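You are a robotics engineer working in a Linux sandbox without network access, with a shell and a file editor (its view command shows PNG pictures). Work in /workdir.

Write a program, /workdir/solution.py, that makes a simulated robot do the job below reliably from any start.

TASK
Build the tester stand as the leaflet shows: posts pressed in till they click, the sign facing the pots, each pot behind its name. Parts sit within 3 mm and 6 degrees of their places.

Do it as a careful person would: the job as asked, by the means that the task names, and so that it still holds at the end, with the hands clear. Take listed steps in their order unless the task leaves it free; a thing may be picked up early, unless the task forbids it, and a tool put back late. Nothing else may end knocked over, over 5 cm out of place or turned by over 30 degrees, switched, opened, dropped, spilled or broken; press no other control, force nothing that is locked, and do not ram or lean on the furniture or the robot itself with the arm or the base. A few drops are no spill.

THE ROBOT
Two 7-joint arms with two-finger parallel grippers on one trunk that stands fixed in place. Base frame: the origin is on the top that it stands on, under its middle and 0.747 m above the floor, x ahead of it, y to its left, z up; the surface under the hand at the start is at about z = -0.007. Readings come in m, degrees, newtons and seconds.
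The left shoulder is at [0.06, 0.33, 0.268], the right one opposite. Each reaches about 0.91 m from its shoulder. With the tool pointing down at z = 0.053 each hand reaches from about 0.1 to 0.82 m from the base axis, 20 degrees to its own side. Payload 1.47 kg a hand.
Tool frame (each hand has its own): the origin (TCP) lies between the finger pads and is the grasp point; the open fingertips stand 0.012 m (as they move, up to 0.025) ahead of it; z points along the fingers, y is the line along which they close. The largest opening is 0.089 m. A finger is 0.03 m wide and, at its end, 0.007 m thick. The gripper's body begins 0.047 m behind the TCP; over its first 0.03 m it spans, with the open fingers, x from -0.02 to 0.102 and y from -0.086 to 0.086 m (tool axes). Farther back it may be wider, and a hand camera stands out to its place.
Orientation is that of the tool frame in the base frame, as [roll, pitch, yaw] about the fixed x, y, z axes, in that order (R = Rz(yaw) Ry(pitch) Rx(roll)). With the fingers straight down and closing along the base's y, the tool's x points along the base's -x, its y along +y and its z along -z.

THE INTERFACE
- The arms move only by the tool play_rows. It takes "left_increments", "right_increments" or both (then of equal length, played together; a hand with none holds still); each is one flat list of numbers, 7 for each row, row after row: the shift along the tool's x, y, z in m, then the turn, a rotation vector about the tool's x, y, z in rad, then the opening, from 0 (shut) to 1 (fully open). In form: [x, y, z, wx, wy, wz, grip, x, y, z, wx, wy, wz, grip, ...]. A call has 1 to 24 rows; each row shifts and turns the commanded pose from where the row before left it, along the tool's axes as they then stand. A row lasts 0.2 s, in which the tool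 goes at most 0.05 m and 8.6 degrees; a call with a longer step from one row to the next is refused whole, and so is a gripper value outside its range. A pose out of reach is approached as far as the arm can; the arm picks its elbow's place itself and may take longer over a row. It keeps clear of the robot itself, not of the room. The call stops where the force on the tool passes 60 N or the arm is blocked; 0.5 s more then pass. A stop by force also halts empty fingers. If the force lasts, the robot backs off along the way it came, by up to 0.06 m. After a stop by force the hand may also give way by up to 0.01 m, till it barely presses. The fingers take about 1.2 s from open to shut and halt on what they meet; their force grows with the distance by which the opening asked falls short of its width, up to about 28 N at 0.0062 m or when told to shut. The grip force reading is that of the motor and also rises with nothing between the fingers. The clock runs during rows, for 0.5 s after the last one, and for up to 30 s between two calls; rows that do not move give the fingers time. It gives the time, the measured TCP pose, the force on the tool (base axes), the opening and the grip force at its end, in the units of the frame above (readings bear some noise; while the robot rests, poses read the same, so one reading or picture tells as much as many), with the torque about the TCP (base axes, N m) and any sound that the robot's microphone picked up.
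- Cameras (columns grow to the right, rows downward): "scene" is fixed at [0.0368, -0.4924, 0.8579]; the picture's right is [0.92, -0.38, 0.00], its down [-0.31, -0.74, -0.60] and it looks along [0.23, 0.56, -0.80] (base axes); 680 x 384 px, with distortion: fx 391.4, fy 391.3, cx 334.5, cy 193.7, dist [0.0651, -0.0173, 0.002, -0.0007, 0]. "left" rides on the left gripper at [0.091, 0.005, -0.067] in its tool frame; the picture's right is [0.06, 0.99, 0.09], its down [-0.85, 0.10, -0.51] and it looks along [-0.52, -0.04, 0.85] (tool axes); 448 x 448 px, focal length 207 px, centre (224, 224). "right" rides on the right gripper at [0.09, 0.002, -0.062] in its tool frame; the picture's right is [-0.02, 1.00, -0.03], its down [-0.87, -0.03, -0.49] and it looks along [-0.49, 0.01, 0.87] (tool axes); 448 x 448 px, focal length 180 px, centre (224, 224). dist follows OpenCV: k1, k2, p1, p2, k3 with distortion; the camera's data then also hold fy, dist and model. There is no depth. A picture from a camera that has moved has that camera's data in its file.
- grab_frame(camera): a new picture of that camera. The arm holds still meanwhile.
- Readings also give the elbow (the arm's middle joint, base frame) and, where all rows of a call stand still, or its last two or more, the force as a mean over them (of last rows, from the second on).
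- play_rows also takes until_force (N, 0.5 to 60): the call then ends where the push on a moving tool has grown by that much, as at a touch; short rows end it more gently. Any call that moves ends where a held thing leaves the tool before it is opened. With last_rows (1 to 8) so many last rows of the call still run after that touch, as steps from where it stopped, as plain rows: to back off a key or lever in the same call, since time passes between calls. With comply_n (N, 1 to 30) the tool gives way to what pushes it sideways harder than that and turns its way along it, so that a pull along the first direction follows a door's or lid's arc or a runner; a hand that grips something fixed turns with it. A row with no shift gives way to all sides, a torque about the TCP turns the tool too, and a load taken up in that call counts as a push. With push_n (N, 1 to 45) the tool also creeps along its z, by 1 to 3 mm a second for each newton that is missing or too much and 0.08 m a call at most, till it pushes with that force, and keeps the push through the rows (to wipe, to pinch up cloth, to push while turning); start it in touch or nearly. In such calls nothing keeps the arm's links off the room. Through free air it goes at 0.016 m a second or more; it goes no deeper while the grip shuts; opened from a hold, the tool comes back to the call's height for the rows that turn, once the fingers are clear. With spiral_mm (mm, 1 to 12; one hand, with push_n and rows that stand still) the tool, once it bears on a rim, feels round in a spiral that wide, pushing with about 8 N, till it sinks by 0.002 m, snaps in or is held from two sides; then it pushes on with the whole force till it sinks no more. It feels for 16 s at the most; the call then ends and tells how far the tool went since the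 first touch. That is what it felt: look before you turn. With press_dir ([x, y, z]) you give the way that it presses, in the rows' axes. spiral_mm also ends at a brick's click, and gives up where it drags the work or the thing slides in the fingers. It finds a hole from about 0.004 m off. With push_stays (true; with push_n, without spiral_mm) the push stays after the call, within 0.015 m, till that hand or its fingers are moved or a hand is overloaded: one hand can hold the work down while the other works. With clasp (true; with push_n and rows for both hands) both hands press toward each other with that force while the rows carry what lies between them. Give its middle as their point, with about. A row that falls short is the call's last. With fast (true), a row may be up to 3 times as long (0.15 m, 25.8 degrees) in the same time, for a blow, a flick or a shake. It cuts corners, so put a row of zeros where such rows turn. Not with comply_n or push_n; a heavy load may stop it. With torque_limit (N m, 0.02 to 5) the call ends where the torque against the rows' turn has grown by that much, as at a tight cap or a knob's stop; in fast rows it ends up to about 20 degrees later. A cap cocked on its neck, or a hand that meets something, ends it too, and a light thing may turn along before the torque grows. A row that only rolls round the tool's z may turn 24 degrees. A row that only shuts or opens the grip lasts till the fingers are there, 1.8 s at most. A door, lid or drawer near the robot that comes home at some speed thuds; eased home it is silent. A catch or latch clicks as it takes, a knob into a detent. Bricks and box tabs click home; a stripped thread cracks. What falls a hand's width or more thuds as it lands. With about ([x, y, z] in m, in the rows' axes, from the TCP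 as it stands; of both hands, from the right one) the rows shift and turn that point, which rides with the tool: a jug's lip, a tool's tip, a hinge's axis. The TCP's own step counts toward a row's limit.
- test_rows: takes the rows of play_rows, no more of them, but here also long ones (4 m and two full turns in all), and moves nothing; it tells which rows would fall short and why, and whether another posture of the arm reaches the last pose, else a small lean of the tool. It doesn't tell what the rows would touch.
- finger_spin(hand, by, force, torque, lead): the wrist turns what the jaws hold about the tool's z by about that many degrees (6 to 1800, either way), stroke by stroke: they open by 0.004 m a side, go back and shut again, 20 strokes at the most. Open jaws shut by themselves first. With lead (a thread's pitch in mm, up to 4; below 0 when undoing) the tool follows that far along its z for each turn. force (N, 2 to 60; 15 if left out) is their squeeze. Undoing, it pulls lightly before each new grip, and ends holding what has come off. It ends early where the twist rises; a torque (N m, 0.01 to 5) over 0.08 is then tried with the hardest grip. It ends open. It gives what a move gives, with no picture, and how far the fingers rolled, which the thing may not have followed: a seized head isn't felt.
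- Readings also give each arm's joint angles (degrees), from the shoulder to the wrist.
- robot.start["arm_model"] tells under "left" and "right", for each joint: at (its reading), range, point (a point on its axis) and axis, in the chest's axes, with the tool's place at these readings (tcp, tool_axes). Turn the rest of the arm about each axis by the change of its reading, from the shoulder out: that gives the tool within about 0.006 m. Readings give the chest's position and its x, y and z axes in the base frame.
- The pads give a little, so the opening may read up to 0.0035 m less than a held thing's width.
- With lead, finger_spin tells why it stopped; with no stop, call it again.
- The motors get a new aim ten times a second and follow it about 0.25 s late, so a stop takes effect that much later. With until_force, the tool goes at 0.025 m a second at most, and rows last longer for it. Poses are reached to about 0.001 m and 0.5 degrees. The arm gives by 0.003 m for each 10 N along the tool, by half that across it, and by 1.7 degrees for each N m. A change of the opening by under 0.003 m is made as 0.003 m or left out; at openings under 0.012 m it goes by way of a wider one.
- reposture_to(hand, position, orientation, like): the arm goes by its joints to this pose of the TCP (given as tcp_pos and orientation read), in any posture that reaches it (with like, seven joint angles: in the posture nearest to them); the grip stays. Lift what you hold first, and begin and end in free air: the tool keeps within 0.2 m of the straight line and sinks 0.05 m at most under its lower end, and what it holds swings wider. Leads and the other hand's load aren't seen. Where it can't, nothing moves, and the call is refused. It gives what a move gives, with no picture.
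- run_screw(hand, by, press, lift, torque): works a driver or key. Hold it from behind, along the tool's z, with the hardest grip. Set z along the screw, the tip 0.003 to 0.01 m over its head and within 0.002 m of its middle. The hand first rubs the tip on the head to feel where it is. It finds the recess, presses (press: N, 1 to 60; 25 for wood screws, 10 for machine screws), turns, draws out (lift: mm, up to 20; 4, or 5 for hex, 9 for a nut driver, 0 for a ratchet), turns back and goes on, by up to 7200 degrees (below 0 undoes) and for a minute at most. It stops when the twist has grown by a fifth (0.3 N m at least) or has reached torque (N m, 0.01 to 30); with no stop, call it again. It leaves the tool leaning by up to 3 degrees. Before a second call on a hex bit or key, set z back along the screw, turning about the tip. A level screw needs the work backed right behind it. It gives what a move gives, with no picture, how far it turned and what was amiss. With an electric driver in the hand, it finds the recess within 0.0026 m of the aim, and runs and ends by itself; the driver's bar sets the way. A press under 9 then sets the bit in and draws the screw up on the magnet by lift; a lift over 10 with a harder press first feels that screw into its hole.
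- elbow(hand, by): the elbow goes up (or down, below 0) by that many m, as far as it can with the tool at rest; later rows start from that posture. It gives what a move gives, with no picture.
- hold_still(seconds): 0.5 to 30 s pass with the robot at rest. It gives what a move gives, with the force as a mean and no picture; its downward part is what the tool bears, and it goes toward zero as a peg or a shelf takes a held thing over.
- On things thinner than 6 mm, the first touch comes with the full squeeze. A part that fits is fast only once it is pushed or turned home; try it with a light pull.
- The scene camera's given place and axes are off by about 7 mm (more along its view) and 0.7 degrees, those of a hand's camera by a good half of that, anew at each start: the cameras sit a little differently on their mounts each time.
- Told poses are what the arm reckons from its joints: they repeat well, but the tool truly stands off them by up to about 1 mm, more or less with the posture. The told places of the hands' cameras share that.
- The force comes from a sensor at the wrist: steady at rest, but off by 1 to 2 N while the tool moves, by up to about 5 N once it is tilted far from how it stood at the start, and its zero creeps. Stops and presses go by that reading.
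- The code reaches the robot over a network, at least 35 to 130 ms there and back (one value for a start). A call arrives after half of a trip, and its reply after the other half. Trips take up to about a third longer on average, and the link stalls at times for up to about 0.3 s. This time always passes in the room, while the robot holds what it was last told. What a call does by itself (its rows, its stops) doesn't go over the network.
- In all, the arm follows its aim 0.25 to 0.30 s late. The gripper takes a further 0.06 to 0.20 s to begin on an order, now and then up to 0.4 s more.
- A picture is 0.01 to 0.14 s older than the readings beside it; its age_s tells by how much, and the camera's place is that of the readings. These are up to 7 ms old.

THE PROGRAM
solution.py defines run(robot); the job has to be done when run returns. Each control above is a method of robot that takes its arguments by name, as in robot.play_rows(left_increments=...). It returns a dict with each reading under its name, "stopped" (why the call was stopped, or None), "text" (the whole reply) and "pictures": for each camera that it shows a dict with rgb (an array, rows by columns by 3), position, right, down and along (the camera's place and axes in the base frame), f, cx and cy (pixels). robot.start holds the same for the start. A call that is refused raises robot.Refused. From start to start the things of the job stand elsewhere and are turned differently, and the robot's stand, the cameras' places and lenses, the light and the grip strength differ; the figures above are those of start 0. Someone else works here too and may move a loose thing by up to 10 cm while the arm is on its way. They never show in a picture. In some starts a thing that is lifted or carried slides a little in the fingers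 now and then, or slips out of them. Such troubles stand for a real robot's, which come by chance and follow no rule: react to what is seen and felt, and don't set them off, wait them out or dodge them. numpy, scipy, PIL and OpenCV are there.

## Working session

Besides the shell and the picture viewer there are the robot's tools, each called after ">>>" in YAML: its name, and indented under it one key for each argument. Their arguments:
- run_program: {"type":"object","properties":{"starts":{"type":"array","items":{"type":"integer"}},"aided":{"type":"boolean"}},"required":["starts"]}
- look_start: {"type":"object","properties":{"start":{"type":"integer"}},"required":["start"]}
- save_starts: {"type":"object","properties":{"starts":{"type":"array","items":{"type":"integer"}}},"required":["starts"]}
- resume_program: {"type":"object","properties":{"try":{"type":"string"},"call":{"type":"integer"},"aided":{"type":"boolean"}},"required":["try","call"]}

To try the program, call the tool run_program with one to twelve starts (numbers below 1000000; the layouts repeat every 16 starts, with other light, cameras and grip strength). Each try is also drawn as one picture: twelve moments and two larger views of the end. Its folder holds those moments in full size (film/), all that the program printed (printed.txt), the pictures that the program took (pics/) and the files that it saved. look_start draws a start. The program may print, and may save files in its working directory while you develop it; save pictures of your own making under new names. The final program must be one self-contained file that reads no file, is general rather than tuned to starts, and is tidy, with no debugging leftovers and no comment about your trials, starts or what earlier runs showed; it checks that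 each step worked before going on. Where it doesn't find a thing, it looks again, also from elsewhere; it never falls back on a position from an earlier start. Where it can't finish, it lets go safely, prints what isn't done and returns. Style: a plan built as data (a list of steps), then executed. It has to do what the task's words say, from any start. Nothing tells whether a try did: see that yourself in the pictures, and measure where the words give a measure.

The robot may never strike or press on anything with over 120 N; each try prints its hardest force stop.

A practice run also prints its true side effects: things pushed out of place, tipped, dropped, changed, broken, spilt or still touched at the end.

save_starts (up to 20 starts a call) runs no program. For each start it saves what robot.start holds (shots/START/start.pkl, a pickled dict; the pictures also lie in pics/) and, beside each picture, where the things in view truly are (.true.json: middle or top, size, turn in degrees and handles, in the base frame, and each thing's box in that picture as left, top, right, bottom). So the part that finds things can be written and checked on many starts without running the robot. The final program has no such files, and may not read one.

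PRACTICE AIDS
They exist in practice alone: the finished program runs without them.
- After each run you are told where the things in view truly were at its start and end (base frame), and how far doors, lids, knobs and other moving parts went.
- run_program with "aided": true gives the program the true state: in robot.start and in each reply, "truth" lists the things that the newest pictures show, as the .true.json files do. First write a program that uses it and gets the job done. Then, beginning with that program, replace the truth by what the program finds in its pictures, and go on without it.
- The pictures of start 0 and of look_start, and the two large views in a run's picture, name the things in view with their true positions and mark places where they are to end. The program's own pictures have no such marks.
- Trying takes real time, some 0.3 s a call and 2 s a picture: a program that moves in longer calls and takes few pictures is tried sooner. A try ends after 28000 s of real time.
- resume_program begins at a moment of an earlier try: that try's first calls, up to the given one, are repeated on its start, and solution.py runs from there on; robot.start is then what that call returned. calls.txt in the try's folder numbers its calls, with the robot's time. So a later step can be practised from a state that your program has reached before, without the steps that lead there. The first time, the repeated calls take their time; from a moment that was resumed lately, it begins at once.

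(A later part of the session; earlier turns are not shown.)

View /tmp/last_two.png

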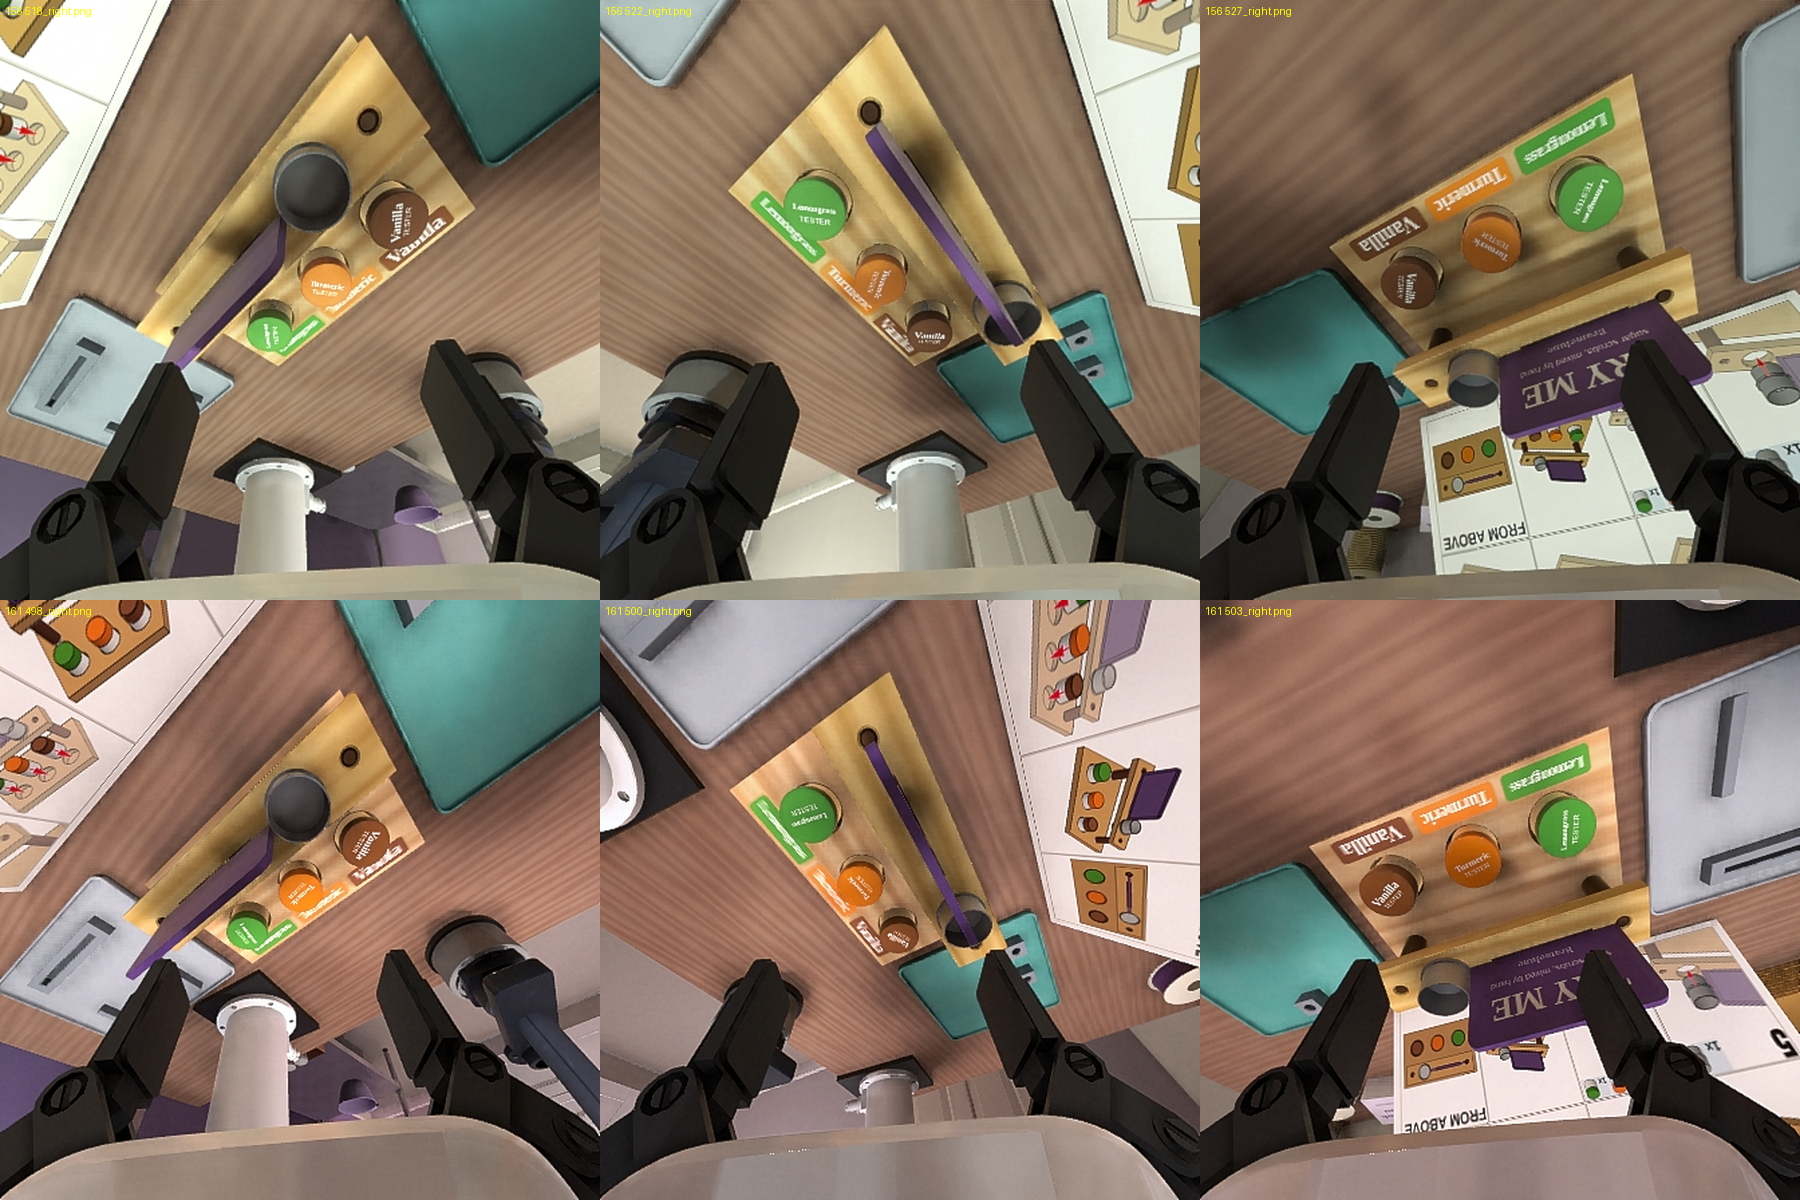

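View /tmp/last_all.png

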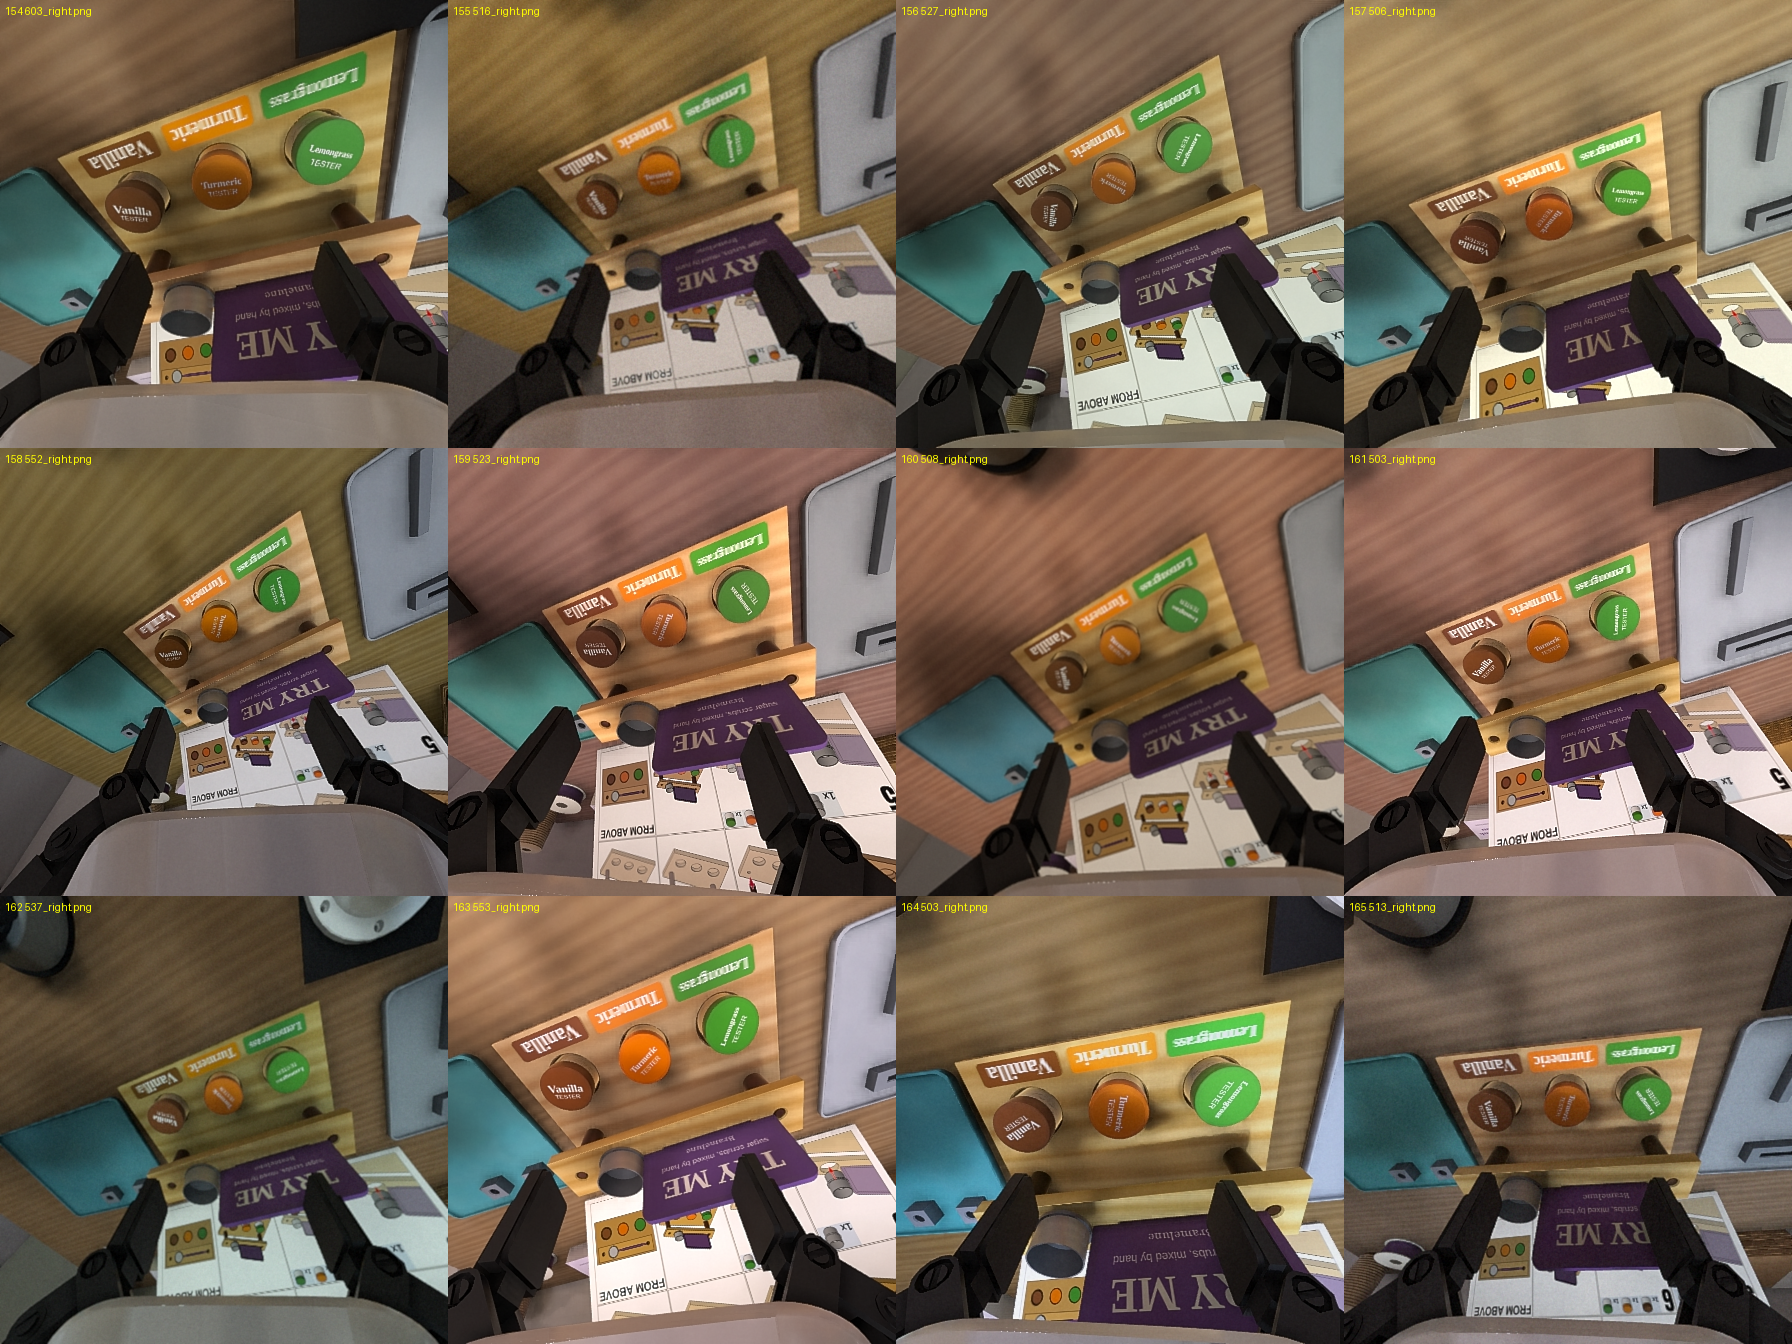

